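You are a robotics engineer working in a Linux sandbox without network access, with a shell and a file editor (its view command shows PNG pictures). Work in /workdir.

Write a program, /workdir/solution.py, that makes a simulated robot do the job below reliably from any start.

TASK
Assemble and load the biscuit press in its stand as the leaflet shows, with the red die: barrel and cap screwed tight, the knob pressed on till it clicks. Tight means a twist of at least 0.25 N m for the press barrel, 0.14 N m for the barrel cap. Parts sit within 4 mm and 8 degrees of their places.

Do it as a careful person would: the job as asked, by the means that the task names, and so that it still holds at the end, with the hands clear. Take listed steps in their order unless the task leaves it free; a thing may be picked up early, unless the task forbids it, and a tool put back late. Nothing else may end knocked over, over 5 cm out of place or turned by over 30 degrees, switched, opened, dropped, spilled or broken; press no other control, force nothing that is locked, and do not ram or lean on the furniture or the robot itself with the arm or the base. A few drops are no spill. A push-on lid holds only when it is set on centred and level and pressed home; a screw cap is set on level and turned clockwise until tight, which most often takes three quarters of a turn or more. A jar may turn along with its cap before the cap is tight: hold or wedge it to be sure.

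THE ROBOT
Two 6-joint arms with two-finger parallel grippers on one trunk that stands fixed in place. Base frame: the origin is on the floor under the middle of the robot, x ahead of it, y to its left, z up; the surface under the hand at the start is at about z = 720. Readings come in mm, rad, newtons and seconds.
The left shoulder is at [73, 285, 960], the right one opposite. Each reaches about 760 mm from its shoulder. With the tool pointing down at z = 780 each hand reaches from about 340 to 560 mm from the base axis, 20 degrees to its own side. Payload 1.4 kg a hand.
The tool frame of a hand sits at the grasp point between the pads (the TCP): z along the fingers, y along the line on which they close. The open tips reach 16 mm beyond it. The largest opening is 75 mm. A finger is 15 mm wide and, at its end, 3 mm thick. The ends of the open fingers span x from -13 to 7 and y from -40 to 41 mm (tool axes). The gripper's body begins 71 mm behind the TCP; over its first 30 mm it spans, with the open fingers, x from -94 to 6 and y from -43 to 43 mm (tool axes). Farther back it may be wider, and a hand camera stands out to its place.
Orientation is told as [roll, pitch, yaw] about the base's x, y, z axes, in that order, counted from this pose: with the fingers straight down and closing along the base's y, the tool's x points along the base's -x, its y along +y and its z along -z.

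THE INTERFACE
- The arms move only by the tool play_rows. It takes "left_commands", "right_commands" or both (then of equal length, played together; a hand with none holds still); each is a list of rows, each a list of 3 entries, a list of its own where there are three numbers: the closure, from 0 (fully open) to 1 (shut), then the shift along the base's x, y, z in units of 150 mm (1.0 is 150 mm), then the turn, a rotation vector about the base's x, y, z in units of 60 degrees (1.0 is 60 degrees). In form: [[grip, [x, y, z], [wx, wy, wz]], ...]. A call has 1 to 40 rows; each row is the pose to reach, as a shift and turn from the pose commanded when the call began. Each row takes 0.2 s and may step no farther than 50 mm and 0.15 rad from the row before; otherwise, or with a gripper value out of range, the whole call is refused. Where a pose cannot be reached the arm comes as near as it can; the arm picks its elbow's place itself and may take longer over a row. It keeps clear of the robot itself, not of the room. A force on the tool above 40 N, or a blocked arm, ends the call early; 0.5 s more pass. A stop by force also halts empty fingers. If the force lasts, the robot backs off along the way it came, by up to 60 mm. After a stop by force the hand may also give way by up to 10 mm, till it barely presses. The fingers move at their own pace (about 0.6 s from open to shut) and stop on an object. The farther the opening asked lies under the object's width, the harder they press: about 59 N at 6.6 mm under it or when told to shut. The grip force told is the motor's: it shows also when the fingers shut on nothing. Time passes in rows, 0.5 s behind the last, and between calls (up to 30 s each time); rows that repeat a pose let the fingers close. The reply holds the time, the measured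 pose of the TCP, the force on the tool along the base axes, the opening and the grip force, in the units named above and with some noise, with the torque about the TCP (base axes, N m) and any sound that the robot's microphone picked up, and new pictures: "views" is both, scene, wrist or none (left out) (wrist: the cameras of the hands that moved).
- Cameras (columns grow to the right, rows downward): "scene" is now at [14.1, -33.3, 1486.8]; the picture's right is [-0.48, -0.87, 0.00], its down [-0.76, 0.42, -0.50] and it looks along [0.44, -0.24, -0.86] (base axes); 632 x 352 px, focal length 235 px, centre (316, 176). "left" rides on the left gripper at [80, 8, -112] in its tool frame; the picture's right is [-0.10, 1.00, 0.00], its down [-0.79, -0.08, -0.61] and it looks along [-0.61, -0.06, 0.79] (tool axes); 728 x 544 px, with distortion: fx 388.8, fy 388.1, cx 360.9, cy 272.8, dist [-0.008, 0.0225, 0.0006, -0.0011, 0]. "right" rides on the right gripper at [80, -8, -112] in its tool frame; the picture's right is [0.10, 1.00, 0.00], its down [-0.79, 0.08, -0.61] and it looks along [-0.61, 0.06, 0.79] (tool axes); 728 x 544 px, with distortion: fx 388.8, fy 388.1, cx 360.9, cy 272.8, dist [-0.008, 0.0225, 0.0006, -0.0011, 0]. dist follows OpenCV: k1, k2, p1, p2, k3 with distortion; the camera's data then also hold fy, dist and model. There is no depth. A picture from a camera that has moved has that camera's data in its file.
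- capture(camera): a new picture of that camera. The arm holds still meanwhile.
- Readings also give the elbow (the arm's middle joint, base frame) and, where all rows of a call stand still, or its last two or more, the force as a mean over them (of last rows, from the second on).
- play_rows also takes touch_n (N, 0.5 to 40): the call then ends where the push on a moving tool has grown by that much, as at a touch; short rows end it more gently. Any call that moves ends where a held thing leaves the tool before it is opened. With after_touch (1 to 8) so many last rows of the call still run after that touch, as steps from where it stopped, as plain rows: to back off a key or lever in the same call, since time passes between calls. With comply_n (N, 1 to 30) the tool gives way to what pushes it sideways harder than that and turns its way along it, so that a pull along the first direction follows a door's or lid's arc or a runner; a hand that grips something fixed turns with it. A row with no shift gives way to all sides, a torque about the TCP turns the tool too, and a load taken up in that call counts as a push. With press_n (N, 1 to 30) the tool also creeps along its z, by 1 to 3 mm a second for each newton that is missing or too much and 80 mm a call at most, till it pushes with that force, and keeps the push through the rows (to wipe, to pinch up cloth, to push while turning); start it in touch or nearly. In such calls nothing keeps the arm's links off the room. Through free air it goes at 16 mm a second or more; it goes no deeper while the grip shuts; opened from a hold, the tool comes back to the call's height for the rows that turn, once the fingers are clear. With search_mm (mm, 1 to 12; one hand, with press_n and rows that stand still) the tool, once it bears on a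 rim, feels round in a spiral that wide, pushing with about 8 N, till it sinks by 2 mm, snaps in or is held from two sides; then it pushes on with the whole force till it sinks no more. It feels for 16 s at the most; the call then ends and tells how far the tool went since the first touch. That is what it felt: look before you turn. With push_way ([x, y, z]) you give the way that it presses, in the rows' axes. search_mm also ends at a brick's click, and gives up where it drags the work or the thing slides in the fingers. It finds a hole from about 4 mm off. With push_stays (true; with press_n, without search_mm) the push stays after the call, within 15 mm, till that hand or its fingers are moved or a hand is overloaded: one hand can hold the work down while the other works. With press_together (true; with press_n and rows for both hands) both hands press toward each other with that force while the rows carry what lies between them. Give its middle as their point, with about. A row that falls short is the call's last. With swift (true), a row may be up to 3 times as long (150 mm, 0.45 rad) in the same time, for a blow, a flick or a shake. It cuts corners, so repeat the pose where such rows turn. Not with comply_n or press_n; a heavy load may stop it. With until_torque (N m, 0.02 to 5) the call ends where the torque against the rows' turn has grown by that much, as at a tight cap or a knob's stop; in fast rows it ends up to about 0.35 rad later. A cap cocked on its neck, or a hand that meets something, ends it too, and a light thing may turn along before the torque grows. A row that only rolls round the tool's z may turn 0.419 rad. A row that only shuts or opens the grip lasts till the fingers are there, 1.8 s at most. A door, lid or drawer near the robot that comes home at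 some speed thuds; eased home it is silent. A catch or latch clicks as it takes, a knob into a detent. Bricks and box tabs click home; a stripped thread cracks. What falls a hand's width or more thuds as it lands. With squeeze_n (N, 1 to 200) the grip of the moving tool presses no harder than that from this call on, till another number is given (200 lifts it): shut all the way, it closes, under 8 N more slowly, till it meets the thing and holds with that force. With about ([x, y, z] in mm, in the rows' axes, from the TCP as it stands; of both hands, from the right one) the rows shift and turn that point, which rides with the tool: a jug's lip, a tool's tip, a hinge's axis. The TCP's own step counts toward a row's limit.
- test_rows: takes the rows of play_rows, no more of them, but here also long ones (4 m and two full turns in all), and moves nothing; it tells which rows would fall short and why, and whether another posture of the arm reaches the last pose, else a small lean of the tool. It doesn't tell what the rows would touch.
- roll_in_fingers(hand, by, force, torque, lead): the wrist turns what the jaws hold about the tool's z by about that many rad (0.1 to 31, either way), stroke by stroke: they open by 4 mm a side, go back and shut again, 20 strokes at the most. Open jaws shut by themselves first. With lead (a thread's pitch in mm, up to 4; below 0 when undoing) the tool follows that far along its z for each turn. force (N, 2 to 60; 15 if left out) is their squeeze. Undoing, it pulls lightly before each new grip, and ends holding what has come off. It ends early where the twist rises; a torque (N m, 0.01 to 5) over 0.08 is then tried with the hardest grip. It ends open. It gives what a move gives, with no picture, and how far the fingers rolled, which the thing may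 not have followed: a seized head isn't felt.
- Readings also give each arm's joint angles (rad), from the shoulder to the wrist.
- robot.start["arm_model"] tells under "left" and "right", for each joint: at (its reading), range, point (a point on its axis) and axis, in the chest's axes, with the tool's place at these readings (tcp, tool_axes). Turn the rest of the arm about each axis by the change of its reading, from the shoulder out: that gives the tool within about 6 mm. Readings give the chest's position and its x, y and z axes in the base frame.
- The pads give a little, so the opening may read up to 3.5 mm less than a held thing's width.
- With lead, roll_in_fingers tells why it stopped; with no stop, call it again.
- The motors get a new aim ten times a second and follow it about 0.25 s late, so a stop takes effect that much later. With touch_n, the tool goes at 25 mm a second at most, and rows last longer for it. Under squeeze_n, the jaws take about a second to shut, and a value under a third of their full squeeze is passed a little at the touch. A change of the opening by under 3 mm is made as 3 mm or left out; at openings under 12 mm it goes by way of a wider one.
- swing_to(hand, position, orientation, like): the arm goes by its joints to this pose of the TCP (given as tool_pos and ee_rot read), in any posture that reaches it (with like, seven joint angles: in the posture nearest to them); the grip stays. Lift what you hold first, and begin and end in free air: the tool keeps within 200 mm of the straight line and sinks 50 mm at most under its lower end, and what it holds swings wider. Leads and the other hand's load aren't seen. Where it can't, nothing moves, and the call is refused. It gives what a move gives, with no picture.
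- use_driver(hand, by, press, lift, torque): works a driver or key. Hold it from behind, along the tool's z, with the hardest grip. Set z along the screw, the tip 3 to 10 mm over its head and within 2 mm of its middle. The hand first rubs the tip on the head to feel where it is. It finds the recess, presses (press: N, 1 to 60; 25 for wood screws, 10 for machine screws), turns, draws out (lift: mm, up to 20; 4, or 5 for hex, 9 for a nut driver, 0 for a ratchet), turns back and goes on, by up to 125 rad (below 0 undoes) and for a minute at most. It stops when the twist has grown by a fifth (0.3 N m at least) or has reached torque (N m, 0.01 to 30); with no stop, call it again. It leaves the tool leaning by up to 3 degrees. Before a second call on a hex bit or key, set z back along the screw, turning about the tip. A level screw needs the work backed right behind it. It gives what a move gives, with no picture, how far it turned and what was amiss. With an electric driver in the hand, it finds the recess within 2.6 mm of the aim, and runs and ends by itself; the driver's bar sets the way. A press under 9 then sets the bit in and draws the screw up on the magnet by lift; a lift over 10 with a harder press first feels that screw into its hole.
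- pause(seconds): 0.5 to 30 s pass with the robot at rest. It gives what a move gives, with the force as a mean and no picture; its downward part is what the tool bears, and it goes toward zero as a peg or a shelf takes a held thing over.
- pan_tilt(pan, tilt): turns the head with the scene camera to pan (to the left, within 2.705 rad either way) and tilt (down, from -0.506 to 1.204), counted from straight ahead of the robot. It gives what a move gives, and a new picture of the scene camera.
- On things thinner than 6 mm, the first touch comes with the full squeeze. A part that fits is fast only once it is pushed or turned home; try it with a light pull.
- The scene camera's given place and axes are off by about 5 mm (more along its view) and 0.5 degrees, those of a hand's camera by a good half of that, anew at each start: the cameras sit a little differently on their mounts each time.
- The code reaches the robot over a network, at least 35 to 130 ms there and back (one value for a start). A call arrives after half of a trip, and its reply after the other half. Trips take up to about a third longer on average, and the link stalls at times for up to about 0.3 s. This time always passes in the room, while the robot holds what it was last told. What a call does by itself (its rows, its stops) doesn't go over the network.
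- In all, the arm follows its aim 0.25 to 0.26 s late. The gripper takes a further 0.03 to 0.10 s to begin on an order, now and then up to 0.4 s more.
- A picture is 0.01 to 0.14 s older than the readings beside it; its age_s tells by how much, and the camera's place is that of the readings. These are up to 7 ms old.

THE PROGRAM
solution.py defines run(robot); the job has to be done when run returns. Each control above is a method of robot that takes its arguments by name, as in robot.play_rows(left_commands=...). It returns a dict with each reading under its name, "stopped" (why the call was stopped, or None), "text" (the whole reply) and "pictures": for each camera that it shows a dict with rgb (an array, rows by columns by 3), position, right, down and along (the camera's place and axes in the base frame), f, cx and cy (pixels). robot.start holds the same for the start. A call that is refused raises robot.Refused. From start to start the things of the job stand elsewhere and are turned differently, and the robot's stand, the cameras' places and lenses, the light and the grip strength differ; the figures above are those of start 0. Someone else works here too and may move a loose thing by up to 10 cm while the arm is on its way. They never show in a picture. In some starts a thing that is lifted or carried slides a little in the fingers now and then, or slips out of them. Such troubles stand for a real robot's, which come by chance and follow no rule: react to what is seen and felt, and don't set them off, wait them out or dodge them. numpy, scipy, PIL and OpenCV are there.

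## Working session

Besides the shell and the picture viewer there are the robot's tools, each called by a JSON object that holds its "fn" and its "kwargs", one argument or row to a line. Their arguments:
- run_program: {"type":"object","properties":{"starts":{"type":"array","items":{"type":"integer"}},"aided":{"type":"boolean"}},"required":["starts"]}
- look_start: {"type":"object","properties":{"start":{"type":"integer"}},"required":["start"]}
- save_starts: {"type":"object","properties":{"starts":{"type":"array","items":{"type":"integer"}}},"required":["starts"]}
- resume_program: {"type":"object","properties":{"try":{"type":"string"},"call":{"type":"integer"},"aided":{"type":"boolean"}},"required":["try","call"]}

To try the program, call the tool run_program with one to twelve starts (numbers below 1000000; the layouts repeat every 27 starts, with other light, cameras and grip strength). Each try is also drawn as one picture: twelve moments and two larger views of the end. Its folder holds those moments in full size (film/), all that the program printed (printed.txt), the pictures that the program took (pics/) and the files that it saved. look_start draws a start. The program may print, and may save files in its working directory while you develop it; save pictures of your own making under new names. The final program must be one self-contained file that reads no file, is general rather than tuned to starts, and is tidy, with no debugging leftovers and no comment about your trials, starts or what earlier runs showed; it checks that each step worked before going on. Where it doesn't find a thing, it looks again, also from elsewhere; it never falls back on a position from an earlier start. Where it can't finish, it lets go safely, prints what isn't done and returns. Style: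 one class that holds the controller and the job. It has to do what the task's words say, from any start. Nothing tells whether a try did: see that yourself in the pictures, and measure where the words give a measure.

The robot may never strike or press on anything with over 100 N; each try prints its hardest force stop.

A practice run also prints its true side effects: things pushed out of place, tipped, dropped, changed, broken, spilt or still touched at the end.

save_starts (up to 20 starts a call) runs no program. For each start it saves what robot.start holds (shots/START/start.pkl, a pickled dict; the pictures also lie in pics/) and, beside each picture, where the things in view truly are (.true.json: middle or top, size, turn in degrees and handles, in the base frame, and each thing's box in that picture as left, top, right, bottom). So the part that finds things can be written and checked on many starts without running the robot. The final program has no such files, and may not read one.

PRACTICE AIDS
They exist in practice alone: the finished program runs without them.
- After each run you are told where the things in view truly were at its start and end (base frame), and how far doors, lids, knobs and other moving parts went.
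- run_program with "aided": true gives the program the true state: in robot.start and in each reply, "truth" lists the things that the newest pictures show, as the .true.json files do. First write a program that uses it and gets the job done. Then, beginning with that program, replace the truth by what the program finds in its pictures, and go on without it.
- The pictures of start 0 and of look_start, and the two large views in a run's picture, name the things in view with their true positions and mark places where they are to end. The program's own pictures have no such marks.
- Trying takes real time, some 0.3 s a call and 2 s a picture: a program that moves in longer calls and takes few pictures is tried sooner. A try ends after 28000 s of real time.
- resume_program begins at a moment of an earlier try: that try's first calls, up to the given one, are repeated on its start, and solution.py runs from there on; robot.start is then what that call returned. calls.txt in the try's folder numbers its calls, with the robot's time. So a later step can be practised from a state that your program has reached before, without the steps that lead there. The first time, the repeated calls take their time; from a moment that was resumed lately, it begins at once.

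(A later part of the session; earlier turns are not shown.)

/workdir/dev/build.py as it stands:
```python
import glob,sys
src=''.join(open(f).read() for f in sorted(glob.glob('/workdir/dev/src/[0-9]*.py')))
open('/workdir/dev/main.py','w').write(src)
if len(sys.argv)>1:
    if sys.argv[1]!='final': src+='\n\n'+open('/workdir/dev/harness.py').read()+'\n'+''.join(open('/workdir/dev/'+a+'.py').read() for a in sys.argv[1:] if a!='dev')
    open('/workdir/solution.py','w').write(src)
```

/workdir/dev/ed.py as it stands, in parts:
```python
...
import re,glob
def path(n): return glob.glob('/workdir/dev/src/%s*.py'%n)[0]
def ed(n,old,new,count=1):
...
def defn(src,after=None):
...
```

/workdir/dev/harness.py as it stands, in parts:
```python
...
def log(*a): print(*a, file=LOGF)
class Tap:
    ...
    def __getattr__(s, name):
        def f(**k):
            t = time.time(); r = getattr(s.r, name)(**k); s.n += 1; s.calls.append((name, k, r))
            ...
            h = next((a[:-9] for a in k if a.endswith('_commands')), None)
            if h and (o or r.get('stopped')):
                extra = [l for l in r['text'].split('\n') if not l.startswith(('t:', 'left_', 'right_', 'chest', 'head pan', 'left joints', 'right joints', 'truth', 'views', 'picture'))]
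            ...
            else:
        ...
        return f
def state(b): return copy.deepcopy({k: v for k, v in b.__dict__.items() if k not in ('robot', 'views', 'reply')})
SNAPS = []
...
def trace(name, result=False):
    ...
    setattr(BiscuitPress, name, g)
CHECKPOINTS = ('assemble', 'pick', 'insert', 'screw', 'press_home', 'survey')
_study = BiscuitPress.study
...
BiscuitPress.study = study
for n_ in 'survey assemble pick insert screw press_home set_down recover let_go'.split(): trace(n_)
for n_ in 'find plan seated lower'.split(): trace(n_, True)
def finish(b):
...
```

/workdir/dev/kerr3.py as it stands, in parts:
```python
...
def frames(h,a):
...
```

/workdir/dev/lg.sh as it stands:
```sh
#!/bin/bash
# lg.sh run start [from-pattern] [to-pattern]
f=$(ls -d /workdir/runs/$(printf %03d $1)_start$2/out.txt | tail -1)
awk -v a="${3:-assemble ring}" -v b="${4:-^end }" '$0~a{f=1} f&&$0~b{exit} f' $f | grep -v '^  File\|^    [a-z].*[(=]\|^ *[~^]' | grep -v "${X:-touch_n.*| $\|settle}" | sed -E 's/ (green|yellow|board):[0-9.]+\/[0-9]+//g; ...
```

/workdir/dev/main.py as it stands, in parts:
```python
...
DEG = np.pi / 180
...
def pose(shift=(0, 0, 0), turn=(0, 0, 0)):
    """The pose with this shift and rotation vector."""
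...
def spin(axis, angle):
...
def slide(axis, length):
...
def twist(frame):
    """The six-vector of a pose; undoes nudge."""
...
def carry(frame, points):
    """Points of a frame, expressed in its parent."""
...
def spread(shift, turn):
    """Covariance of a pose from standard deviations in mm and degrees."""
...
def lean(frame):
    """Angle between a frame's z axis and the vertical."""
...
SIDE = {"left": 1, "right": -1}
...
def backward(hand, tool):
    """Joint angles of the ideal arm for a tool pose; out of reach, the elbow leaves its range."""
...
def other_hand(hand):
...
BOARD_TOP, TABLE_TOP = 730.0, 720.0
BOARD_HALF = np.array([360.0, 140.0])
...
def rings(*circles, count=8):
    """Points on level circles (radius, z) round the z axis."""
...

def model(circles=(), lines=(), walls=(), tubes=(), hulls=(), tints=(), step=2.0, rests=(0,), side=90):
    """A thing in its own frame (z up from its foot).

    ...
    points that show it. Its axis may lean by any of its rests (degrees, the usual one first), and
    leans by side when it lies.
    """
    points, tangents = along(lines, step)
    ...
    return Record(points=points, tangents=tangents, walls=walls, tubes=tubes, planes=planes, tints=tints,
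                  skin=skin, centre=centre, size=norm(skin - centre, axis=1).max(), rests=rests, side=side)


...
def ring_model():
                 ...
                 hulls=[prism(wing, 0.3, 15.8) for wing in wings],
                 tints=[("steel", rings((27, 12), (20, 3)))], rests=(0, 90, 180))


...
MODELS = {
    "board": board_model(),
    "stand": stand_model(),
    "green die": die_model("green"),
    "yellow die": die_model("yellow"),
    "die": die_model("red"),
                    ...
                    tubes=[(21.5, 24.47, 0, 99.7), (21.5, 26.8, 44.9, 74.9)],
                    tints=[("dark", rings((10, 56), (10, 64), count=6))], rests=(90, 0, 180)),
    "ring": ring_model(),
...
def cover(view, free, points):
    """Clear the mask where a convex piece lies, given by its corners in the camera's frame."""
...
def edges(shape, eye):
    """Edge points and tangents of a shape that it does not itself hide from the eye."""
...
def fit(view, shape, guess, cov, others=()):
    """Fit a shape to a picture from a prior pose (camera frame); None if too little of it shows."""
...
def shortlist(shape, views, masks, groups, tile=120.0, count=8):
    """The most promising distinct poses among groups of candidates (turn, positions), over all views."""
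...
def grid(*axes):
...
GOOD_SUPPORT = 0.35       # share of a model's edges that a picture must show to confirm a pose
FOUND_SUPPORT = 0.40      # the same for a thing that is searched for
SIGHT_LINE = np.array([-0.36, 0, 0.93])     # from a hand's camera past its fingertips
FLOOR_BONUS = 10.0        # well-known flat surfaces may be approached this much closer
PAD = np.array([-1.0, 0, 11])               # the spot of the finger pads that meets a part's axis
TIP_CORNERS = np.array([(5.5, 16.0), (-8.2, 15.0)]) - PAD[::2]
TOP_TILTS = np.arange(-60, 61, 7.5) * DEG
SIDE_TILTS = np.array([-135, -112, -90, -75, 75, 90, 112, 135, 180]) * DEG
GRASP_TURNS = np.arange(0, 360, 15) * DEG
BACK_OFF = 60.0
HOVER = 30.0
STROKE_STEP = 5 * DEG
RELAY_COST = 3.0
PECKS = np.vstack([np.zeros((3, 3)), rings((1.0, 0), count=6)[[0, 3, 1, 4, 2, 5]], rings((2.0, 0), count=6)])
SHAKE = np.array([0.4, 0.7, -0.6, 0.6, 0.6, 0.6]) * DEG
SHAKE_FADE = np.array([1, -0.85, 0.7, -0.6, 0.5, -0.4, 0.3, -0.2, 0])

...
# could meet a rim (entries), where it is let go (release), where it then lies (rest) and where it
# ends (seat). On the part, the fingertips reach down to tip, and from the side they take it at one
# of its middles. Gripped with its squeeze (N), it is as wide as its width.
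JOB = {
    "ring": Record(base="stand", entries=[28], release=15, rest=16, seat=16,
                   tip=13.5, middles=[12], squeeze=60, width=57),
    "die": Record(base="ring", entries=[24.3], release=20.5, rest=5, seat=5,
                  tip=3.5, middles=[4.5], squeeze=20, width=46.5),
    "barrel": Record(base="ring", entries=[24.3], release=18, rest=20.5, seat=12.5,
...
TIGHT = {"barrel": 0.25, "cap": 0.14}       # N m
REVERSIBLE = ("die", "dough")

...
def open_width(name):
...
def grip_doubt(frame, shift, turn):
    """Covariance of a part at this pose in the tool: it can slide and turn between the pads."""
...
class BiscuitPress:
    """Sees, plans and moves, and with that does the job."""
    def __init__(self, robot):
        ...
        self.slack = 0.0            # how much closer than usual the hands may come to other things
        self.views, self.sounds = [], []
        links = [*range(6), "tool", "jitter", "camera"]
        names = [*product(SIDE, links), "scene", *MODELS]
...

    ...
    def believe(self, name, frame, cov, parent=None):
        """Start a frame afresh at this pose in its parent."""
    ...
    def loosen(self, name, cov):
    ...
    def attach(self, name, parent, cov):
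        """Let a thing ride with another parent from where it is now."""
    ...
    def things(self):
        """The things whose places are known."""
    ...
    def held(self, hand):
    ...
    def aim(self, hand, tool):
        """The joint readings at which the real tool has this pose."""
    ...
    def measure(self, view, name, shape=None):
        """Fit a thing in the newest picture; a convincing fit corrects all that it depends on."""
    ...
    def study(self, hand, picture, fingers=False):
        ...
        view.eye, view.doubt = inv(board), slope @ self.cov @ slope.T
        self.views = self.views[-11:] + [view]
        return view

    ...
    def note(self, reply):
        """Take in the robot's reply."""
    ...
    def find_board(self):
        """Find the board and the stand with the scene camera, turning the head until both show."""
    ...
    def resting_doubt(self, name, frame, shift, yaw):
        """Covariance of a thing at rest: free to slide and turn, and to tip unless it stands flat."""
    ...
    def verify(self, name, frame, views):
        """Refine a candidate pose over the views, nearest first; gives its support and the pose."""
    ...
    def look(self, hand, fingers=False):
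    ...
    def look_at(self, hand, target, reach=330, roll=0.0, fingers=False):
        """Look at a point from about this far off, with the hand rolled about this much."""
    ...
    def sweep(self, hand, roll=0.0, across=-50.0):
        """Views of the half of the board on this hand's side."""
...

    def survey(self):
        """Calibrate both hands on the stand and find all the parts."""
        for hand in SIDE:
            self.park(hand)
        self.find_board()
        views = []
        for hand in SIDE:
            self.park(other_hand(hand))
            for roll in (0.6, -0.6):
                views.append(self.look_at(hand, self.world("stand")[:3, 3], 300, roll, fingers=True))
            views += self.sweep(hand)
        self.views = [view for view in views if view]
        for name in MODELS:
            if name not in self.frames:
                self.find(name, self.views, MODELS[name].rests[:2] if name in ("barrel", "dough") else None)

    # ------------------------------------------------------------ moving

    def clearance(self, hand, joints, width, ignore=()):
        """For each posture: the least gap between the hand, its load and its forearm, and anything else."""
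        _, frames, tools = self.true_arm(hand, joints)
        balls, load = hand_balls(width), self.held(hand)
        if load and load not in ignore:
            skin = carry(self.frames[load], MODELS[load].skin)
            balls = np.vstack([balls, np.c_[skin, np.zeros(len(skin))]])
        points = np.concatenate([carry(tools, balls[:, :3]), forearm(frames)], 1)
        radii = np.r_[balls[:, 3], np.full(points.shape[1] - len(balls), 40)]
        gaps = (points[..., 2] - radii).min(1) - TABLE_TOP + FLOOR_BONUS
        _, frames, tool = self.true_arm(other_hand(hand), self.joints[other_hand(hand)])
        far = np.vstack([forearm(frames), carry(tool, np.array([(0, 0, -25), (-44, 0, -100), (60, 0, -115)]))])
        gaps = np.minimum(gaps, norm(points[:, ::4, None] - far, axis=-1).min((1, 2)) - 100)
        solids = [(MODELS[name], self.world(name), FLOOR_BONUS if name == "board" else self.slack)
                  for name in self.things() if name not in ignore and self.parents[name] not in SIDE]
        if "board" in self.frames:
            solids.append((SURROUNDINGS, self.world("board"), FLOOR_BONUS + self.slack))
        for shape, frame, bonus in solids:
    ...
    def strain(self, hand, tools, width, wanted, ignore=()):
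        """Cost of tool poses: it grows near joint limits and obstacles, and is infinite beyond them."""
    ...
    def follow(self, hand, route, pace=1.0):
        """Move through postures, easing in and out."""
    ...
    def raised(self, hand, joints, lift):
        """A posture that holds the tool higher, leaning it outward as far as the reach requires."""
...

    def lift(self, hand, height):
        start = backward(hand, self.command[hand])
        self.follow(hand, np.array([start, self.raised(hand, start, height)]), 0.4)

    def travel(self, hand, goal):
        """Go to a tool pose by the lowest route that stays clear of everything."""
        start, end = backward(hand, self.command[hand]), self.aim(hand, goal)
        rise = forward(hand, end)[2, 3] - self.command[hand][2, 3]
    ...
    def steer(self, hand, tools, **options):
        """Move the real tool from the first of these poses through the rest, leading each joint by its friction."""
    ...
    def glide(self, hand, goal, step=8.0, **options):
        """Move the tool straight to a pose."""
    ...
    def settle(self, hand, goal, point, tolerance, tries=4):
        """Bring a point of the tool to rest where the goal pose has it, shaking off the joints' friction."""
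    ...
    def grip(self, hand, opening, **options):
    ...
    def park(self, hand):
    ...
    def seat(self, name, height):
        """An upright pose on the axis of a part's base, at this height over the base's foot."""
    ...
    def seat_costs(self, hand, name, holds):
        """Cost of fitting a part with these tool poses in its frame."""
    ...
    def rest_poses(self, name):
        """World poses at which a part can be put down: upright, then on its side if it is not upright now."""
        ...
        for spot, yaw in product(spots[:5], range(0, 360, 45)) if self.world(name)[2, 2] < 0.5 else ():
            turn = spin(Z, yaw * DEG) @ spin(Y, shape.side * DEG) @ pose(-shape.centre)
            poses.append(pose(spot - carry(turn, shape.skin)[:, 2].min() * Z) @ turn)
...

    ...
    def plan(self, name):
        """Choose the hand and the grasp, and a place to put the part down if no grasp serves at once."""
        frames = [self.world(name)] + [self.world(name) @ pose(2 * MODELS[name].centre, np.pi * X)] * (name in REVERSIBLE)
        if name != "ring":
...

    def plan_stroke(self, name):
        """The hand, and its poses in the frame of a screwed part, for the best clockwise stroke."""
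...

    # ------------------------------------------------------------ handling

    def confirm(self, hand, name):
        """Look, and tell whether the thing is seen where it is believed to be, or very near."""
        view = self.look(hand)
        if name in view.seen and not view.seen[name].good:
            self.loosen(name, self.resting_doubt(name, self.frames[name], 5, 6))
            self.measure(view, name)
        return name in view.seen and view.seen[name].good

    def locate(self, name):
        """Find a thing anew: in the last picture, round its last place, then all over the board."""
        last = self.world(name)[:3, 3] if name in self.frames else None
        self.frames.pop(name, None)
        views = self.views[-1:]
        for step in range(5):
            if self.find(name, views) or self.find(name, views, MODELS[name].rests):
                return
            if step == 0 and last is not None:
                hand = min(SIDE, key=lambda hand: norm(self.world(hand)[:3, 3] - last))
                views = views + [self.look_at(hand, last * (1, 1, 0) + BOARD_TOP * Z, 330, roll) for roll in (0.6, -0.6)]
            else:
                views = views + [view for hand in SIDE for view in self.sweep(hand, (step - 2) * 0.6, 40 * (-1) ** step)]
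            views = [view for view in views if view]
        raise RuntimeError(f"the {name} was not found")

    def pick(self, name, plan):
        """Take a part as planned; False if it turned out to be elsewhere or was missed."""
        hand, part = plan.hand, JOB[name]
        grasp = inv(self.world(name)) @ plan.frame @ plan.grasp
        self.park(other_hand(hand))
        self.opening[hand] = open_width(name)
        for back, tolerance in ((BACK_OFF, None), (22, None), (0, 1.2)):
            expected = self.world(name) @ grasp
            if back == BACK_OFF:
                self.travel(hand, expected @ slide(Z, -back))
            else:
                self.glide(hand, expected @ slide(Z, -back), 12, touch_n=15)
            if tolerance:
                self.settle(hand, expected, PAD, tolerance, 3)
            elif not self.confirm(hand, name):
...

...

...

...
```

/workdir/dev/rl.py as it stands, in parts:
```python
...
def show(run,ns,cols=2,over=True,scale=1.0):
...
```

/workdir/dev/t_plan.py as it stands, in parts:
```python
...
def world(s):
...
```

```bash
cd /workdir/dev && cat > /tmp/e1.py <<'E'
import sys;sys.path.insert(0,'/workdir/dev')
from ed import *
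ed(7,'turn = spin(Z, yaw * DEG) @ spin(Y, shape.side * DEG) @ pose(-shape.centre)','turn = spin(Z, yaw * DEG) @ spin(Y, -shape.side * DEG) @ pose(-shape.centre)')
ed(4,'TOP_TILTS = np.arange(-60, 61, 7.5) * DEG','TOP_TILTS = np.arange(-60, 76, 7.5) * DEG')
ed(4,'''FOUND_SUPPORT = 0.40      # the same for a thing that is searched for
''','''FOUND_SUPPORT = 0.40      # the same for a thing that is searched for
SURE_SUPPORT = 0.55       # the same where one or two pictures have to do
''')
ed(4,'RELAY_COST = 3.0\n','RELAY_COST = 3.0\nATTEMPTS = 30\nPITCH = 3.0\n')
defn('''
    def resting_groups(self, name, rest):
        """Candidate poses on the board, beside it and leaning over its edge, as (turn, positions)."""
        shape = MODELS[name]
        spots = grid(np.arange(-430, 420, 5.0), np.arange(-195, 240, 5.0), [0])
        ground = self.ground(spots, name)
        keyed = np.arange(0, 180, 15 if name == "ring" else 8) if shape.planes else [0]
        for yaw in keyed if rest % 180 == 0 else range(0, 360, 12):
            turn = spin(Z, yaw * DEG) @ spin(Y, rest * DEG) @ pose(-shape.centre)
            yield turn, spots + np.outer(ground - carry(turn, shape.skin)[:, 2].min(), Z)
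            for outward in (X, -X, Y, -Y) if name != "stand" else ():
                beyond = spots @ outward - abs(outward[:2]) @ BOARD_HALF
                tipped = spin(np.cross(Z, outward), (10 if rest % 180 else 20) * DEG) @ turn
                height = TABLE_TOP - BOARD_TOP - carry(tipped, shape.skin)[:, 2].min()
                yield tipped, spots[(beyond > -4) & (beyond < 28)] + height * Z
''')
defn('''
    def find(self, name, views, needed=FOUND_SUPPORT):
        """Search these views for a loose thing, and take it into the filter if it is there."""
        shape, masks = MODELS[name], [view.free.copy() for view in views]
        for (view, free), other in product(zip(views, masks), self.things()):
            if other not in (name, "board", "stand") and self.parents[other] not in SIDE:
                frame = inv(self.world("board") @ view.eye) @ self.world(other)
                cover(view, free, carry(frame, MODELS[other].skin))
        best, found = 0.0, None
        for rest in shape.rests:
            odds = 1.0 if rest == shape.rests[0] else 0.9
            for guess in shortlist(shape, views, masks, self.resting_groups(name, rest)):
                support, frame = self.verify(name, guess, views)
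                if odds * support > best:
                    best, found = odds * support, frame
            if best > SURE_SUPPORT + 0.1:
                break
        for guess in found @ shape.lookalikes if best > 0.6 * needed else ():
            support, frame = self.verify(name, guess, views)
            if support > best:
                best, found = support, frame
        if best > needed:
            self.believe(name, found, self.resting_doubt(name, found, 5, 5), "board")
        return best > needed
''')
ed(2,'''def model(circles=(), lines=(), walls=(), tubes=(), hulls=(), tints=(), step=2.0, rests=(0,), side=90):''',
'''def model(circles=(), lines=(), walls=(), tubes=(), hulls=(), tints=(), step=2.0, rests=(0,), side=90, lookalikes=()):''')
ed(2,'''    leans by side when it lies.
''','''    leans by side when it lies. Moved by one of its lookalikes, it shows nearly the same edges.
''')
ed(2,'''size=norm(skin - centre, axis=1).max(), rests=rests, side=side)''','''size=norm(skin - centre, axis=1).max(), rests=rests, side=side,
                  lookalikes=np.reshape(lookalikes, (-1, 4, 4)))''')
ed(2,'''tints=[("steel", rings((27, 12), (20, 3)))], rests=(0, 90, 180))''','''tints=[("steel", rings((27, 12), (20, 3)))], rests=(0, 90, 180),
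                 lookalikes=spin(Z, np.arange(15, 180, 15) * DEG))''')
ed(2,'''count=6))], rests=(90, 0, 180)),''','''count=6))], rests=(90, 0, 180),
                    lookalikes=pose(np.outer((100, 120), Z), np.pi * X)),''')
defn('''
    def survey(self):
        """Calibrate both hands on the stand and find all the parts."""
        for hand in SIDE:
            self.park(hand)
        self.find_board()
        views = []
        for hand in SIDE:
            self.park(other_hand(hand))
            for roll in (0.6, -0.6):
                views.append(self.look_at(hand, self.world("stand")[:3, 3], 300, roll, fingers=True))
            views += self.sweep(hand)
        for name in MODELS:
            if name not in self.frames:
                self.find(name, list(filter(None, views)))
        return True

    def locate(self, name):
        """Find a thing anew: round its last place first, then all over the board."""
        last = self.world(name if name in self.frames else "board")[:3, 3] * (1, 1, 0) + BOARD_TOP * Z
        self.lost.add(name)
        for hand in SIDE:
            self.lift(hand, BOARD_TOP + 120 - self.world(hand)[2, 3])
        hand = min(SIDE, key=lambda hand: norm(self.world(hand)[:3, 3] - last))
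        self.park(other_hand(hand))
        views = [self.look_at(hand, last, 330, roll) for roll in (0.6, -0.6)]
        needed = SURE_SUPPORT
        for roll, across in ((0, -50), (0.6, 60), (-0.6, -110), (None, None)):
            if self.find(name, list(filter(None, views)), needed):
                return
            if roll is not None:
                views += [view for hand in SIDE for view in self.sweep(hand, roll, across)]
            needed = FOUND_SUPPORT
        raise RuntimeError(f"the {name} was not found")
''')
ed(4,'''        self.views = self.views[-11:] + [view]
''','')
ed(4,'''        self.views, self.sounds = [], []
''','''        self.clicked = False        # whether the knob has been heard to click
        self.sounds = []
''')
defn('''
    def lift(self, hand, height):
        """Raise the tool straight up."""
        if height > 0:
            start = backward(hand, self.command[hand])
            self.follow(hand, np.array([start, self.raised(hand, start, height)]), 0.4)
''')
ed(4,'''ends (seat). On the part''','''ends (seat). On the part''')
open(path(8),'w').write('''    # ------------------------------------------------------------ handling

    def confirm(self, view, name, doubt):
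        """Whether the newest picture shows a thing where it is believed to be, or within this further doubt."""
        if name in view.seen and not view.seen[name].good:
            self.loosen(name, doubt)
            self.measure(view, name)
        return name in view.seen and view.seen[name].good

    def inspect(self, hand, name):
        """Measure how a part lies in the fingers; gives the picture, or None if the part does not show."""
        self.loosen(name, grip_doubt(self.frames[name], 1.0, 2.0))
        view = self.look(hand)
        return view if self.confirm(view, name, grip_doubt(self.frames[name], 5, 12)) else None

    def pick(self, name, plan):
        """Take a part as planned; False if it turns out to be elsewhere or is missed."""
        hand, part = plan.hand, JOB[name]
        grasp = inv(self.world(name)) @ plan.frame @ plan.grasp
        self.park(other_hand(hand))
        self.opening[hand] = open_width(name)
        planned = self.world(name) @ grasp
        self.travel(hand, planned @ slide(Z, -BACK_OFF))
        for back in (22, 0, None):
            if not self.confirm(self.look(hand), name, self.resting_doubt(name, self.frames[name], 5, 6)):
                self.lost.add(name)
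                return False
            goal = self.world(name) @ grasp
            if norm(twist(inv(planned) @ goal) * (1, 1, 1, 60, 60, 60)) > 14:
                self.lift(hand, HOVER)
                return False
            if back is not None:
                self.glide(hand, goal @ slide(Z, -back), 12, touch_n=15)
        self.settle(hand, goal, PAD, 1.2, 3)
        if not self.clasp(hand, name, part.squeeze):
            self.let_go(hand, name)
            return False
        self.take(hand, name, inv(self.world(hand)) @ goal @ inv(plan.grasp))
        return True

    def clasp(self, hand, name, squeeze):
        """Shut the fingers; tells whether they have met something as wide as the part."""
        width = self.grip(hand, 0, squeeze_n=squeeze)
        return JOB[name].width - 8 < width < JOB[name].width + 6

    def take(self, hand, name, frame):
        """Note a part as gripped at this pose in the tool, and lift it clear."""
        height = HOVER if self.parents[name] == "board" else JOB[name].entries[0] + 10 - self.height(name)
        axis = frame[:3, 2] * (1, 0, 1) / norm(frame[::2, 2])
        frame = pose(PAD) @ pose(turn=np.cross(frame[:3, 2], axis)) @ pose(-PAD) @ frame
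        frame[1, 3] = 0
        self.believe(name, frame, grip_doubt(frame, 1.2, 2.0), hand)
        self.lift(hand, height)
        self.inspect(hand, name)

    def release(self, hand, name):
        """Stop pushing and open the fingers."""
        self.droop[hand] = np.zeros(6)
        self.glide(hand, self.world(hand))
        self.grip(hand, open_width(name))

    def let_go(self, hand, name, parent="board"):
        """Leave a part where it is and draw the hand away."""
        if self.held(hand):
            self.attach(name, parent, spread(1.5, 1.5))
        self.release(hand, name)
        self.lift(hand, BACK_OFF)

    def set_down(self, hand, name, spots):
        """Put a held part down at the best of these poses."""
        options = [spot @ spin(Z, turn) for spot in spots
                   for turn in (GRASP_TURNS if spot[2, 2] > 0.9 and name != "ring" else np.arange(-4, 5) * 3 * DEG)]
        tools = np.array(options) @ inv(self.frames[name])
        cost = sum(self.strain(hand, slide(Z, height) @ tools, open_width(name), 16, [name]) for height in (4, 25))
        if not np.isfinite(cost.min()):
            if len(spots) > 1:
                raise RuntimeError(f"there is no room to put the {name} down")
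            return self.set_down(hand, name, self.rest_poses(name))
        spot = options[cost.argmin()]
        self.travel(hand, slide(Z, 20) @ spot @ inv(self.frames[name]))
        self.inspect(hand, name)
        self.settle(hand, slide(Z, 5) @ spot @ inv(self.frames[name]), self.frames[name][:3, 3], 1.5, 3)
        self.glide(hand, slide(Z, -3) @ spot @ inv(self.frames[name]), 3)
        self.let_go(hand, name)
        self.loosen(name, self.resting_doubt(name, self.frames[name], 2, 3))
        self.look(hand)

    # ------------------------------------------------------------ fitting

    def height(self, name):
        """Height of a part's foot over the foot of its base."""
        return self.world(name)[2, 3] - self.world(JOB[name].base)[2, 3]

    def aligned(self, name, height, turn):
        """The tool pose that holds a part upright over its base."""
        return self.seat(name, height) @ spin(Z, turn) @ inv(self.frames[name])

    def in_place(self, name):
        """Whether a part lies centred, level and deep enough in the press."""
        part, height = JOB[name], self.height(name)
        centre = carry(inv(self.seat(name, height)) @ self.world(name), MODELS[name].centre[None])[0]
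        return (self.parents[name] == "stand" and norm(centre[:2]) < 3.5 and lean(self.world(name)) < 6 * DEG
                and height < part.rest + 3 and (name != "knob" or self.clicked))

    def stand_moved(self, view):
        """Whether a picture that should show the stand shows neither it nor anything in it."""
        self.confirm(view, "stand", self.resting_doubt("stand", self.frames["stand"], 3, 3))
        fits = [fit for name, fit in view.seen.items() if "stand" in (name, self.parents.get(name))]
        return bool(fits) and not any(fit.good for fit in fits)

    def enter(self, hand, name, turn, entry):
        """Centre a part just over an opening and let it in, lifting it again while it meets the rim."""
        part, trim = JOB[name], np.zeros(3)
        depth = min(5, entry - self.release_height(name) + 1)
        for offset in PECKS:
            self.settle(hand, pose(offset) @ self.aligned(name, entry + 4, turn), self.frames[name][:3, 3], 0.6)
            goal = pose(offset + trim) @ self.aligned(name, entry - depth, turn)
            self.glide(hand, goal, 2)
            if name == "plunger":
                self.bear(hand, goal, 3.0)
            if self.height(name) < entry - 0.45 * depth:
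                return True
            trim -= 0.6 * ((self.world(name) - self.seat(name, 0))[:3, 3] - offset) * (1, 1, 0)
            self.glide(hand, self.aligned(name, entry + 4, turn), 3)
            self.inspect(hand, name)
        return False

    def release_height(self, name):
        """How deep a held part is lowered; one that is left to drop goes as deep as the fingertips allow."""
        part = JOB[name]
        if name not in DROPPED:
            return part.release
        tips = np.insert(TIP_CORNERS + PAD[::2], 1, 0, 1)
        return part.release + part.tip - carry(inv(self.frames[name]), tips)[:, 2].min()

    def insert(self, hand, name):
        """Put a held part into the press; False if it has to be put down and taken anew."""
        part = JOB[name]
        turns = np.array([0, np.pi]) if name == "ring" else GRASP_TURNS
        cost = self.seat_costs(hand, name, spin(Z, turns) @ inv(self.frames[name]))
        if not np.isfinite(cost.min()):
            return False
        turn = turns[cost.argmin()]
        self.travel(hand, self.aligned(name, part.entries[0] + HOVER, turn))
        for height in (part.entries[0] + 7, None):
            view = self.inspect(hand, name)
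            if view is None:
                return False
            if self.stand_moved(view):
                self.lost.add("stand")
                return True
            if height:
                self.settle(hand, self.aligned(name, height, turn), self.frames[name][:3, 3], 1.0, 2)
        for entry in part.entries:
            if not self.enter(hand, name, turn, entry):
                self.lift(hand, part.entries[0] + HOVER - self.height(name))
                return False
        goal = self.aligned(name, self.release_height(name), turn)
        self.glide(hand, goal, 3)
        if name == "plunger":
            self.push_in(hand, name, goal)
        if name == "knob":
            self.click_on(hand, name, turn)
        self.let_go(hand, name, "stand")
        self.check_seat(hand, name, turn)
        return True

    def push_in(self, hand, name, goal):
        """Push the plunger against its friction until it meets the dough."""
        for force in np.arange(1.5, 14, 1.5):
            if self.height(name) > JOB[name].seat + 0.5:
                self.bear(hand, goal, force)

    def click_on(self, hand, name, turn):
        """Press the knob ever harder until it clicks, then bring it back to the height of the loaded press."""
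        level = self.world(JOB[name].base)[2, 3] + JOB[name].seat
        self.sounds.clear()
        for force in np.arange(6, 37, 3):
            self.bear(hand, self.aligned(name, self.height(name), turn), force)
            self.clicked = bool(self.sounds)
            if self.clicked:
                break
        goal = self.aligned(name, JOB[name].seat, turn)
        self.bear(hand, goal)
        for force in np.arange(1.5, 8, 1.5):
            if self.world(name)[2, 3] < level - 1:
                self.bear(hand, goal, -force)

    def check_seat(self, hand, name, turn):
        """Look for a part that has been let go in the press; it counts as lost unless it shows there."""
        expected = inv(self.world("stand")) @ self.seat(name, JOB[name].rest) @ spin(Z, turn)
        self.loosen("stand", spread((0.5, 0.5, 0), (0, 0, 0.5)))
        for roll in (None, 0.6, -0.6):
            self.believe(name, expected, spread((0.7, 0.7, 2), 1.0), "stand")
            view = self.look(hand) if roll is None else self.look_at(hand, self.world(name)[:3, 3], 260, roll)
            if view and self.confirm(view, name, spread((1.5, 1.5, 6), 6)):
                return
        self.lost.add(name)

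    def screw(self, name):
        """Turn a part down its thread, stroke by stroke; True once it is tight at the bottom."""
        hand, stroke = self.plan_stroke(name)
        self.park(other_hand(hand))
        self.opening[hand] = open_width(name)
        self.travel(hand, self.seat(name, self.height(name) + HOVER) @ stroke[0])
        for _ in range(int(6 * 2 * np.pi / STROKE_STEP / len(stroke))):
            view = self.look(hand)
            if self.stand_moved(view):
                self.lost.add("stand")
                return False
            axis = self.seat(name, self.height(name))
            self.glide(hand, axis @ stroke[0], 6)
            self.settle(hand, axis @ stroke[0], PAD, 0.8, 3)
            if not self.clasp(hand, name, 12):
                break
            start = self.world(hand)
            angles = np.arange(0, 2 * len(stroke) - 1) * STROKE_STEP / 2
            sink = np.minimum(3, angles / DEG) + PITCH * angles / (2 * np.pi)
            reply = self.steer(hand, axis @ slide(Z, -sink) @ spin(Z, -angles) @ stroke[0], until_torque=0.2)
            tight = reply["stopped"] and self.tighten(hand, name, axis, stroke[0])
            turned = self.turned(hand, axis, stroke[0])
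            self.frames[name] = self.frames[name] @ slide(Z, -PITCH * turned / (2 * np.pi))
            self.loosen(name, spread((0.3, 0.3, 0.7), 0.3))
            self.loosen("stand", spread((0.5, 0.5, 0), (0, 0, 1)))
            self.release(hand, name)
            if tight:
                self.lift(hand, BACK_OFF)
                self.look(hand)
                return self.height(name) < JOB[name].seat + 2.5
            self.follow(hand, self.aim(hand, axis @ spin(Z, np.linspace(-turned, 0, 12)) @ stroke[0]), 0.8)
        self.let_go(hand, name)
        return False

    def turned(self, hand, axis, hold):
        """How far a hand has gone clockwise about an axis since it had this pose in the axis' frame."""
        turn = inv(axis) @ self.world(hand) @ inv(hold)
        return (np.arctan2(turn[0, 1], turn[0, 0]) + 1) % (2 * np.pi) - 1

    def tighten(self, hand, name, axis, hold):
        """Twist a part with a set torque while pressing the stand down; True once it yields no more."""
        self.grip(hand, 0, squeeze_n=60)
        for _ in range(25):
            before = self.turned(hand, axis, hold)
            self.bear(hand, axis @ spin(Z, -before) @ hold, 12.0, TIGHT[name] + 0.25)
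            if self.turned(hand, axis, hold) - before < 0.15 * DEG:
                return True
        return False

    # ------------------------------------------------------------ the job

    def recover(self, trouble):
        """After a stop: free the hands, and count what has left the fingers as lost."""
        self.note(self.robot.pause(seconds=1.5))
        for hand in list(self.adrift):
            load = self.held(hand)
            if load and ("left the tool" in trouble or self.reply[hand + "_gripper_width"] < JOB[load].width - 8):
                self.attach(load, "board", spread(1, 1))
                self.lost.add(load)
            if not self.held(hand):
                self.grip(hand, max(self.opening[hand], min(75, self.reply[hand + "_gripper_width"] + 25)))
            self.lift(hand, BACK_OFF)

    def advance(self, name):
        """Take the next step that brings a part to its place; True once it is there and fast."""
        for thing in ("stand", name):
            if thing not in self.things():
                self.locate(thing)
        hand = self.parents[name]
        if hand in SIDE:
            if not self.insert(hand, name):
                self.set_down(hand, name, self.rest_poses(name))
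        elif self.in_place(name):
            return name not in TIGHT or self.screw(name)
        else:
            plan = self.plan(name)
            if self.pick(name, plan) and plan.spot is not None:
                self.set_down(plan.hand, name, [plan.spot])
        return False

    def persist(self, step, *args):
        """Repeat a step until it reports success, recovering from stops on the way."""
        trouble = None
        for _ in range(ATTEMPTS):
            try:
                if trouble:
                    self.recover(trouble)
                trouble = None
                if step(*args):
                    return
            except InterruptedError as stop:
                trouble = str(stop)
        raise RuntimeError(trouble or "it failed at every attempt")

    def withdraw(self):
        """Put down what the hands still hold and take them away."""
        for hand in SIDE:
            if load := self.held(hand):
                self.set_down(hand, load, self.rest_poses(load))
            self.park(hand)
        return True

    def run(self):
        to_do = list(JOB)
        try:
            self.persist(self.survey)
            while to_do:
                self.persist(self.advance, to_do[0])
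                to_do.pop(0)
        except (RuntimeError, self.robot.Refused) as trouble:
            print(f"Not fitted: {', '.join(to_do)} ({trouble}).")
        try:
            self.persist(self.withdraw)
        except (RuntimeError, self.robot.Refused) as trouble:
            print(f"The hands could not be taken clear ({trouble}).")
''')
ed(4,'REVERSIBLE = ("die", "dough")','DROPPED = ("die", "dough")                  # the same either way up, and let go above their places')
ed(7,'name in REVERSIBLE','name in DROPPED')
E
python /tmp/e1.py && python - <<'E'
import re
s=open('/workdir/dev/harness.py').read()
s=s.replace("CHECKPOINTS = ('assemble', 'pick', 'insert', 'screw', 'press_home', 'survey')","CHECKPOINTS = ('advance', 'survey')")
s=s.replace("for n_ in 'survey assemble pick insert screw press_home set_down recover let_go'.split(): trace(n_)\nfor n_ in 'find plan seated lower'.split(): trace(n_, True)",
'''for n_ in 'survey advance pick insert screw set_down recover locate withdraw check_seat'.split(): trace(n_)
for n_ in 'find plan enter tighten'.split(): trace(n_, True)
def miss(b, name):
    e = (b.world(name) @ pose(MODELS[name].centre) - b.seat(name, MODELS[name].centre[2]))[:3, 3]
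    return 'xy %s h %.1f lean %.1f' % (e[:2].round(1), b.height(name), lean(b.world(name)) / DEG)
_in_place = BiscuitPress.in_place
def in_place(b, name):
    r = _in_place(b, name)
    if b.parents[name] == 'stand': log('   in_place', name, r, miss(b, name))
    return r
BiscuitPress.in_place = in_place
_bear = BiscuitPress.bear
def bear(b, hand, goal, force=0.0, torque=0.0):
    w0 = b.world(hand); r = _bear(b, hand, goal, force, torque); w = b.world(hand)
    log('      #%d bear %.1f %.2f' % (b.robot.n, force, torque), 'F', r[hand + '_wrist_force'], 'M', r[hand + '_moment'], 'off', (w - goal)[:3, 3].round(1), (twist(w @ inv(goal))[3:] / DEG).round(1), 'z %.1f' % w[2, 3], 'dyaw %.2f' % (twist(w @ inv(w0))[5] / DEG), r.get('heard') or '')
    return r
BiscuitPress.bear = bear
_send = BiscuitPress.send
def send(b, hand, tools, **k):
    try: return _send(b, hand, tools, **k)
    except InterruptedError as e:
        log('   #%d STOP' % b.robot.n, e, '|', ' < '.join(f.name for f in traceback.extract_stack()[-2::-1] if f.name not in ('g', 'f', '<module>'))[:120]); raise
BiscuitPress.send = send''')
s=s.replace("if h and (o or r.get('stopped')):","if h and (set(o) - {'touch_n'} or r.get('stopped')):")
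s=s.replace("('robot', 'views', 'reply')","('robot', 'reply')")
open('/workdir/dev/harness.py','w').write(s)
s=open('/workdir/dev/lg.sh').read().replace('assemble ring','advance ring');open('/workdir/dev/lg.sh','w').write(s)
E
export OMP_NUM_THREADS=1 OPENBLAS_NUM_THREADS=1; python build.py dev && (python t_plan.py 'range(0,27,2)' > /tmp/p0.txt & python t_plan.py 'range(1,27,2)' > /tmp/p1.txt; wait; sort -n /tmp/p0.txt /tmp/p1.txt)
```

```text
0 7s ri: r8/2.1 | di: r0/1.7 | ba: r112/7.3>L l45/3.1 [r8:195] | do: r15/1.6 | pl: r8/1.0 | ca: r60/4.1 [r8:195] | kn: r8/1.1
1 7s ri: r8/2.1 | di: l8/1.6 | ba: l90/7.1>L l53/3.2 [l8:195] | do: l8/1.4 | pl: r8/0.9 | ca: r-52/4.3 [r8:195] | kn: r8/0.9
2 2s ri: l0/2.6 | di: l15/1.9 | ba: l75/3.4 [l15:175] | do: l23/2.2 | pl: r53/3.6 | ca: l45/4.0 [l30:150] | kn: l45/4.3
3 2s ri: r8/2.1 | di: l23/2.3 | ba: l75/3.8 [r8:195] | do: r8/1.4 | pl: r8/0.9 | ca: r8/1.7 [r8:195] | kn: r15/1.2
4 2s ri: l8/2.1 | di: l38/2.5 | ba: l68/3.2 [l8:195] | do: r15/1.6 | pl: r-30/2.3 | ca: r8/1.7 [r8:195] | kn: r8/1.2
5 2s ri: r38/3.4 | di: l8/1.7 | ba: r53/3.7 [l8:195] | do: r23/2.0 | pl: r15/1.5 | ca: l15/2.2 [l15:195] | kn: r23/1.6
6 2s ri: r30/3.4 | di: r30/2.7 | ba: r53/3.2 [r45:105] | do: r45/3.2 | pl: r38/2.7 | ca: r38/3.4 [r68:125] | kn: r38/2.9
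7 2s ri: l30/3.2 | di: l30/2.7 | ba: l53/3.8 [l53:130] | do: r45/3.6 | pl: r45/3.1 | ca: r45/3.8 [l60:130] | kn: l38/2.5
8 2s ri: l8/2.1 | di: r15/1.7 | ba: l-60/4.0 [l8:195] | do: l15/2.0 | pl: r8/1.0 | ca: r8/1.7 [l8:195] | kn: r8/1.1
9 6s ri: l8/2.1 | di: l8/1.6 | ba: r75/5.7 [l8:195] | do: r8/1.3 | pl: r8/0.9 | ca: r0/1.7 [r8:195] | kn: r0/0.9
10 2s ri: l8/2.1 | di: l8/1.6 | ba: r-45/3.5 [l8:195] | do: r75/4.1 | pl: r8/0.9 | ca: l23/2.5 [r8:195] | kn: r8/0.9
11 2s ri: l8/2.2 | di: r8/1.6 | ba: l75/3.4 [r8:195] | do: r23/2.2 | pl: r15/1.2 | ca: r15/2.1 [r8:195] | kn: r15/1.2
12 2s ri: r0/2.3 | di: r8/1.6 | ba: r-60/3.9 [r8:195] | do: r8/1.3 | pl: r8/0.9 | ca: r23/2.2 [r8:195] | kn: r8/0.9
13 6s ri: l8/2.1 | di: l8/1.6 | ba: r-60/5.5 [l8:195] | do: r8/1.3 | pl: r8/0.9 | ca: l23/2.5 [r7:195] | kn: r8/0.9
14 2s ri: l30/3.2 | di: l8/1.6 | ba: l68/3.6 [l8:195] | do: r45/3.2 | pl: r45/2.9 | ca: r38/3.5 [l8:195] | kn: l15/1.4
15 3s ri: l8/2.1 | di: l-15/2.4 | ba: l60/3.2 [l7:195] | do: l8/1.4 | pl: r-37/3.9s4 | ca: l38/3.3 [l8:195] | kn: l23/1.9
16 2s ri: r15/2.5 | di: r15/2.0 | ba: r75/3.9 [r23:160] | do: r30/2.4 | pl: r23/1.8 | ca: r30/2.7 [r38:150] | kn: r23/1.9
17 2s ri: l8/2.1 | di: l8/1.6 | ba: l-60/3.8 [l8:195] | do: l75/4.9 | pl: r38/2.5 | ca: l15/2.1 [l15:195] | kn: r38/2.6
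18 6s ri: l23/2.9 | di: l23/2.4 | ba: l90/6.2>L l53/3.2 [r8:195] | do: r15/1.8 | pl: r23/1.9 | ca: r15/2.1 [r8:195] | kn: r15/1.3
19 2s ri: l8/2.1 | di: l8/1.6 | ba: l-45/4.1 [l8:195] | do: l23/2.0 | pl: r68/3.9 | ca: r38/3.3 [l8:195] | kn: l38/2.5
20 2s ri: r15/2.4 | di: r23/2.9 | ba: l75/3.8 [r23:165] | do: r30/2.4 | pl: r23/1.8 | ca: r23/2.5 [r30:145] | kn: r23/1.9
21 2s ri: l23/2.8 | di: l15/2.3 | ba: r75/3.4 [l30:145] | do: l30/2.4 | pl: r38/2.7 | ca: l23/2.7 [l38:145] | kn: r45/2.9
22 2s ri: l8/2.2 | di: l8/1.7 | ba: r75/3.9 [l15:195] | do: l23/2.0 | pl: r38/2.5 | ca: l45/3.4 [l15:185] | kn: NONE
23 2s ri: r-30/4.2 | di: l30/2.7 | ba: r-37/3.8 [r8:195] | do: r15/1.6 | pl: r-7/1.8 | ca: r8/1.8 [r8:195] | kn: r15/1.2
24 2s ri: l23/2.8 | di: r8/1.6 | ba: l38/3.1 [r8:195] | do: r23/2.0 | pl: r15/1.2 | ca: r15/2.1 [r8:195] | kn: r15/1.2
25 6s ri: r15/2.4 | di: r38/3.3 | ba: r68/4.8 [r15:195] | do: r23/2.1 | pl: r23/1.6 | ca: r23/2.5 [r23:160] | kn: r23/1.7
26 2s ri: r15/2.4 | di: r30/2.7 | ba: l68/3.2 [r15:180] | do: r30/2.4 | pl: r23/1.7 | ca: r23/2.5 [r30:155] | kn: r23/1.7
```

{"fn": "run_program", "kwargs": {
  "starts": [3,6,8,26],
  "aided": true
}}

```text
start 3: the program ran to its end; ended at 600 s after 255 calls; force stops 0; side effects: none; picture: runs/015_start3/film.png
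truly, at the start (base frame, mm): press stand middle [419.0, -108.0, 744.0], turned -92.0 degrees; winged nose ring middle [374.0, 34.0, 742.0], turned -125.0 degrees; flower die middle [345.0, 208.0, 734.0], turned 113.0 degrees; dough log middle [429.0, -336.0, 765.0], turned -103.0 degrees; plunger middle [348.0, -222.0, 763.0], turned -124.0 degrees; press barrel middle [532.0, -6.0, 757.0], turned 60.0 degrees; barrel cap middle [525.0, -241.0, 739.0], turned 9.0 degrees; plunger knob middle [551.0, -126.0, 744.0], turned -156.0 degrees; clover die middle [452.0, 156.0, 734.0], turned -92.0 degrees; ring die middle [531.0, 129.0, 734.0], turned -92.0 degrees; white prep board middle [439.0, -109.0, 725.0], turned -92.0 degrees; pasta roller crank middle [753.0, -345.0, 928.0], turned to -0.0 degrees (shut 0.0, open 360.0); cooking apple middle [371.0, -624.0, 666.0], turned -8.0 degrees; biscuit press leaflet middle [766.0, -27.0, 1005.0], turned -88.0 degrees
truly, at the end (base frame, mm): press stand middle [419.0, -108.0, 744.0], turned -92.0 degrees; winged nose ring middle [419.0, -108.0, 758.0], turned -92.0 degrees; dough log middle [419.0, -110.0, 794.0], turned 10.0 degrees; plunger middle [348.0, -222.0, 763.0], turned -124.0 degrees; press barrel middle [419.0, -108.0, 809.0], turned 43.0 degrees; barrel cap middle [525.0, -241.0, 739.0], turned 9.0 degrees; plunger knob middle [551.0, -126.0, 744.0], turned -156.0 degrees; sugared doughnut middle [428.0, -669.0, 888.0]; clover die middle [452.0, 156.0, 734.0], turned -92.0 degrees; sugared doughnut middle [520.0, -671.0, 888.0]; white prep board middle [439.0, -109.0, 725.0], turned -92.0 degrees; doughnut tray middle [475.0, -730.0, 878.0], turned -90.0 degrees; cooking apple middle [371.0, -624.0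, 666.0], turned -8.0 degrees; ring die middle [531.0, 129.0, 734.0], turned -92.0 degrees
truly, parts that move: pasta roller crank turns from 0 (shut) to 360 (open) degrees: -0 at the start, -0 to -0 on the way, -0 at the end
Not fitted: dough, plunger, cap, knob (the dough was not found).

start 6: the program ran to its end; ended at 892 s after 380 calls; force stops 0; side effects: none; picture: runs/015_start6/film.png
truly, at the start (base frame, mm): press stand middle [637.0, -131.0, 744.0], turned -167.0 degrees; winged nose ring middle [434.0, -101.0, 742.0], turned -38.0 degrees; flower die middle [374.0, 193.0, 734.0], turned 148.0 degrees; dough log middle [636.0, -259.0, 765.0], turned 38.0 degrees; plunger middle [525.0, -258.0, 763.0], turned 72.0 degrees; press barrel middle [487.0, 2.0, 757.0], turned -27.0 degrees; barrel cap middle [393.0, 76.0, 739.0], turned 103.0 degrees; plunger knob middle [402.0, -249.0, 744.0], turned -171.0 degrees; white prep board middle [512.0, 51.0, 725.0], turned -92.0 degrees; clover die middle [527.0, 316.0, 734.0], turned -92.0 degrees; ring die middle [606.0, 288.0, 734.0], turned -92.0 degrees; sugared doughnut middle [528.0, -519.0, 888.0]
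truly, at the end (base frame, mm): press stand middle [639.0, -129.0, 744.0], turned -168.0 degrees; winged nose ring middle [639.0, -129.0, 758.0], turned 11.0 degrees; plunger middle [525.0, -258.0, 763.0], turned 72.0 degrees; press barrel middle [639.0, -129.0, 809.0], turned 98.0 degrees; barrel cap middle [393.0, 76.0, 739.0], turned 103.0 degrees; plunger knob middle [402.0, -248.0, 744.0], turned -171.0 degrees; sugared doughnut middle [528.0, -519.0, 888.0]; clover die middle [527.0, 316.0, 734.0], turned -92.0 degrees; doughnut tray middle [575.0, -580.0, 878.0], turned -90.0 degrees; sugared doughnut middle [620.0, -521.0, 888.0]; cooking apple middle [471.0, -474.0, 666.0], turned -8.0 degrees; ring die middle [606.0, 288.0, 734.0], turned -92.0 degrees; cooking apple middle [479.0, -567.0, 666.0], turned -29.0 degrees; sugared doughnut middle [621.0, -638.0, 888.0]
truly, parts that move: pasta roller crank turns from 0 (shut) to 360 (open) degrees: -0 at the start, -0 to -0 on the way, -0 at the end; cooking apple basket slides from 0 (shut) to 250 (open) mm: 0 at the start, 0 to 0 on the way, 0 at the end
Not fitted: dough, plunger, cap, knob (the dough was not found).

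start 8: the program ran to its end; ended at 844 s after 442 calls; force stops 0; side effects: none; picture: runs/015_start8/film.png
truly, at the start (base frame, mm): press stand middle [369.0, 11.0, 744.0], turned -163.0 degrees; winged nose ring middle [366.0, 254.0, 742.0], turned 13.0 degrees; flower die middle [305.0, 160.0, 732.0], turned 155.0 degrees; dough log middle [518.0, 27.0, 765.0], turned 73.0 degrees; plunger middle [464.0, -298.0, 763.0], turned -101.0 degrees; press barrel middle [589.0, 55.0, 757.0], turned 6.0 degrees; barrel cap middle [387.0, -221.0, 739.0], turned -172.0 degrees; plunger knob middle [471.0, -124.0, 744.0], turned 84.0 degrees; white prep board middle [455.0, 0.0, 725.0], turned -90.0 degrees; clover die middle [460.0, 265.0, 734.0], turned -90.0 degrees; sugared doughnut middle [478.0, -569.0, 888.0]; ring die middle [540.0, 240.0, 734.0], turned -90.0 degrees; sugared doughnut middle [570.0, -571.0, 888.0]
truly, at the end (base frame, mm): press stand middle [369.0, 11.0, 744.0], turned -163.0 degrees; winged nose ring middle [369.0, 11.0, 758.0], turned -163.0 degrees; flower die middle [369.0, 12.0, 754.0], turned -112.0 degrees; dough log middle [518.0, 27.0, 765.0], turned 73.0 degrees; plunger middle [464.0, -298.0, 763.0], turned -101.0 degrees; press barrel middle [694.0, -14.0, 746.0], turned 176.0 degrees; barrel cap middle [387.0, -221.0, 739.0], turned -172.0 degrees; plunger knob middle [466.0, -148.0, 744.0], turned 74.0 degrees; sugared doughnut middle [478.0, -569.0, 888.0]; clover die middle [460.0, 265.0, 734.0], turned -90.0 degrees; sugared doughnut middle [570.0, -571.0, 888.0]; doughnut tray middle [525.0, -630.0, 878.0], turned -90.0 degrees; ring die middle [540.0, 240.0, 734.0], turned -90.0 degrees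; sugared doughnut middle [480.0, -688.0, 888.0]; cooking apple middle [421.0, -524.0, 666.0], turned -8.0 degrees; cooking apple middle [429.0, -617.0, 666.0], turned -29.0 degrees
Not fitted: barrel, dough, plunger, cap, knob (the barrel is out of reach).

start 26: the program ran to its end; ended at 709 s after 291 calls; force stops 0; side effects: none; picture: runs/015_start26/film.png
truly, at the start (base frame, mm): press stand middle [542.0, -115.0, 744.0], turned 155.0 degrees; winged nose ring middle [303.0, -105.0, 742.0], turned -73.0 degrees; flower die middle [446.0, 132.0, 734.0], turned -13.0 degrees; dough log middle [381.0, -417.0, 765.0], turned 73.0 degrees; plunger middle [457.0, -289.0, 763.0], turned 178.0 degrees; press barrel middle [359.0, 272.0, 757.0], turned 124.0 degrees; barrel cap middle [300.0, -358.0, 739.0], turned -19.0 degrees; plunger knob middle [377.0, -190.0, 744.0], turned -3.0 degrees; white prep board middle [428.0, -62.0, 725.0], turned -90.0 degrees; clover die middle [434.0, 203.0, 734.0], turned -90.0 degrees; ring die middle [514.0, 178.0, 734.0], turned -90.0 degrees; cooking apple middle [371.0, -574.0, 666.0], turned -8.0 degrees
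truly, at the end (base frame, mm): press stand middle [543.0, -116.0, 744.0], turned 154.0 degrees; winged nose ring middle [543.0, -116.0, 758.0], turned -26.0 degrees; plunger middle [458.0, -289.0, 763.0], turned 178.0 degrees; press barrel middle [543.0, -116.0, 809.0], turned -99.0 degrees; barrel cap middle [300.0, -358.0, 739.0], turned -19.0 degrees; plunger knob middle [377.0, -190.0, 744.0], turned -3.0 degrees; sugared doughnut middle [428.0, -619.0, 888.0]; clover die middle [434.0, 203.0, 734.0], turned -90.0 degrees; doughnut tray middle [475.0, -680.0, 878.0], turned -90.0 degrees; cooking apple middle [371.0, -574.0, 666.0], turned -8.0 degrees; sugared doughnut middle [430.0, -738.0, 888.0]; ring die middle [514.0, 178.0, 734.0], turned -90.0 degrees; white prep board middle [428.0, -62.0, 725.0], turned -90.0 degrees; cooking apple middle [485.0, -567.0, 666.0], turned 2.0 degrees
truly, parts that move: pasta roller crank turns from 0 (shut) to 360 (open) degrees: -0 at the start, -0 to -0 on the way, -0 at the end; pasta roller front roll turns from 0 (shut) to 360 (open) degrees: 0 at the start, 0 to 0 on the way, 0 at the end; cooking apple basket slides from 0 (shut) to 250 (open) mm: 0 at the start, 0 to 0 on the way, 0 at the end; pasta roller back roll turns from 0 (shut) to 360 (open) degrees: -0 at the start, -0 to -0 on the way, -0 at the end
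Not fitted: dough, plunger, cap, knob (the dough was not found).
```

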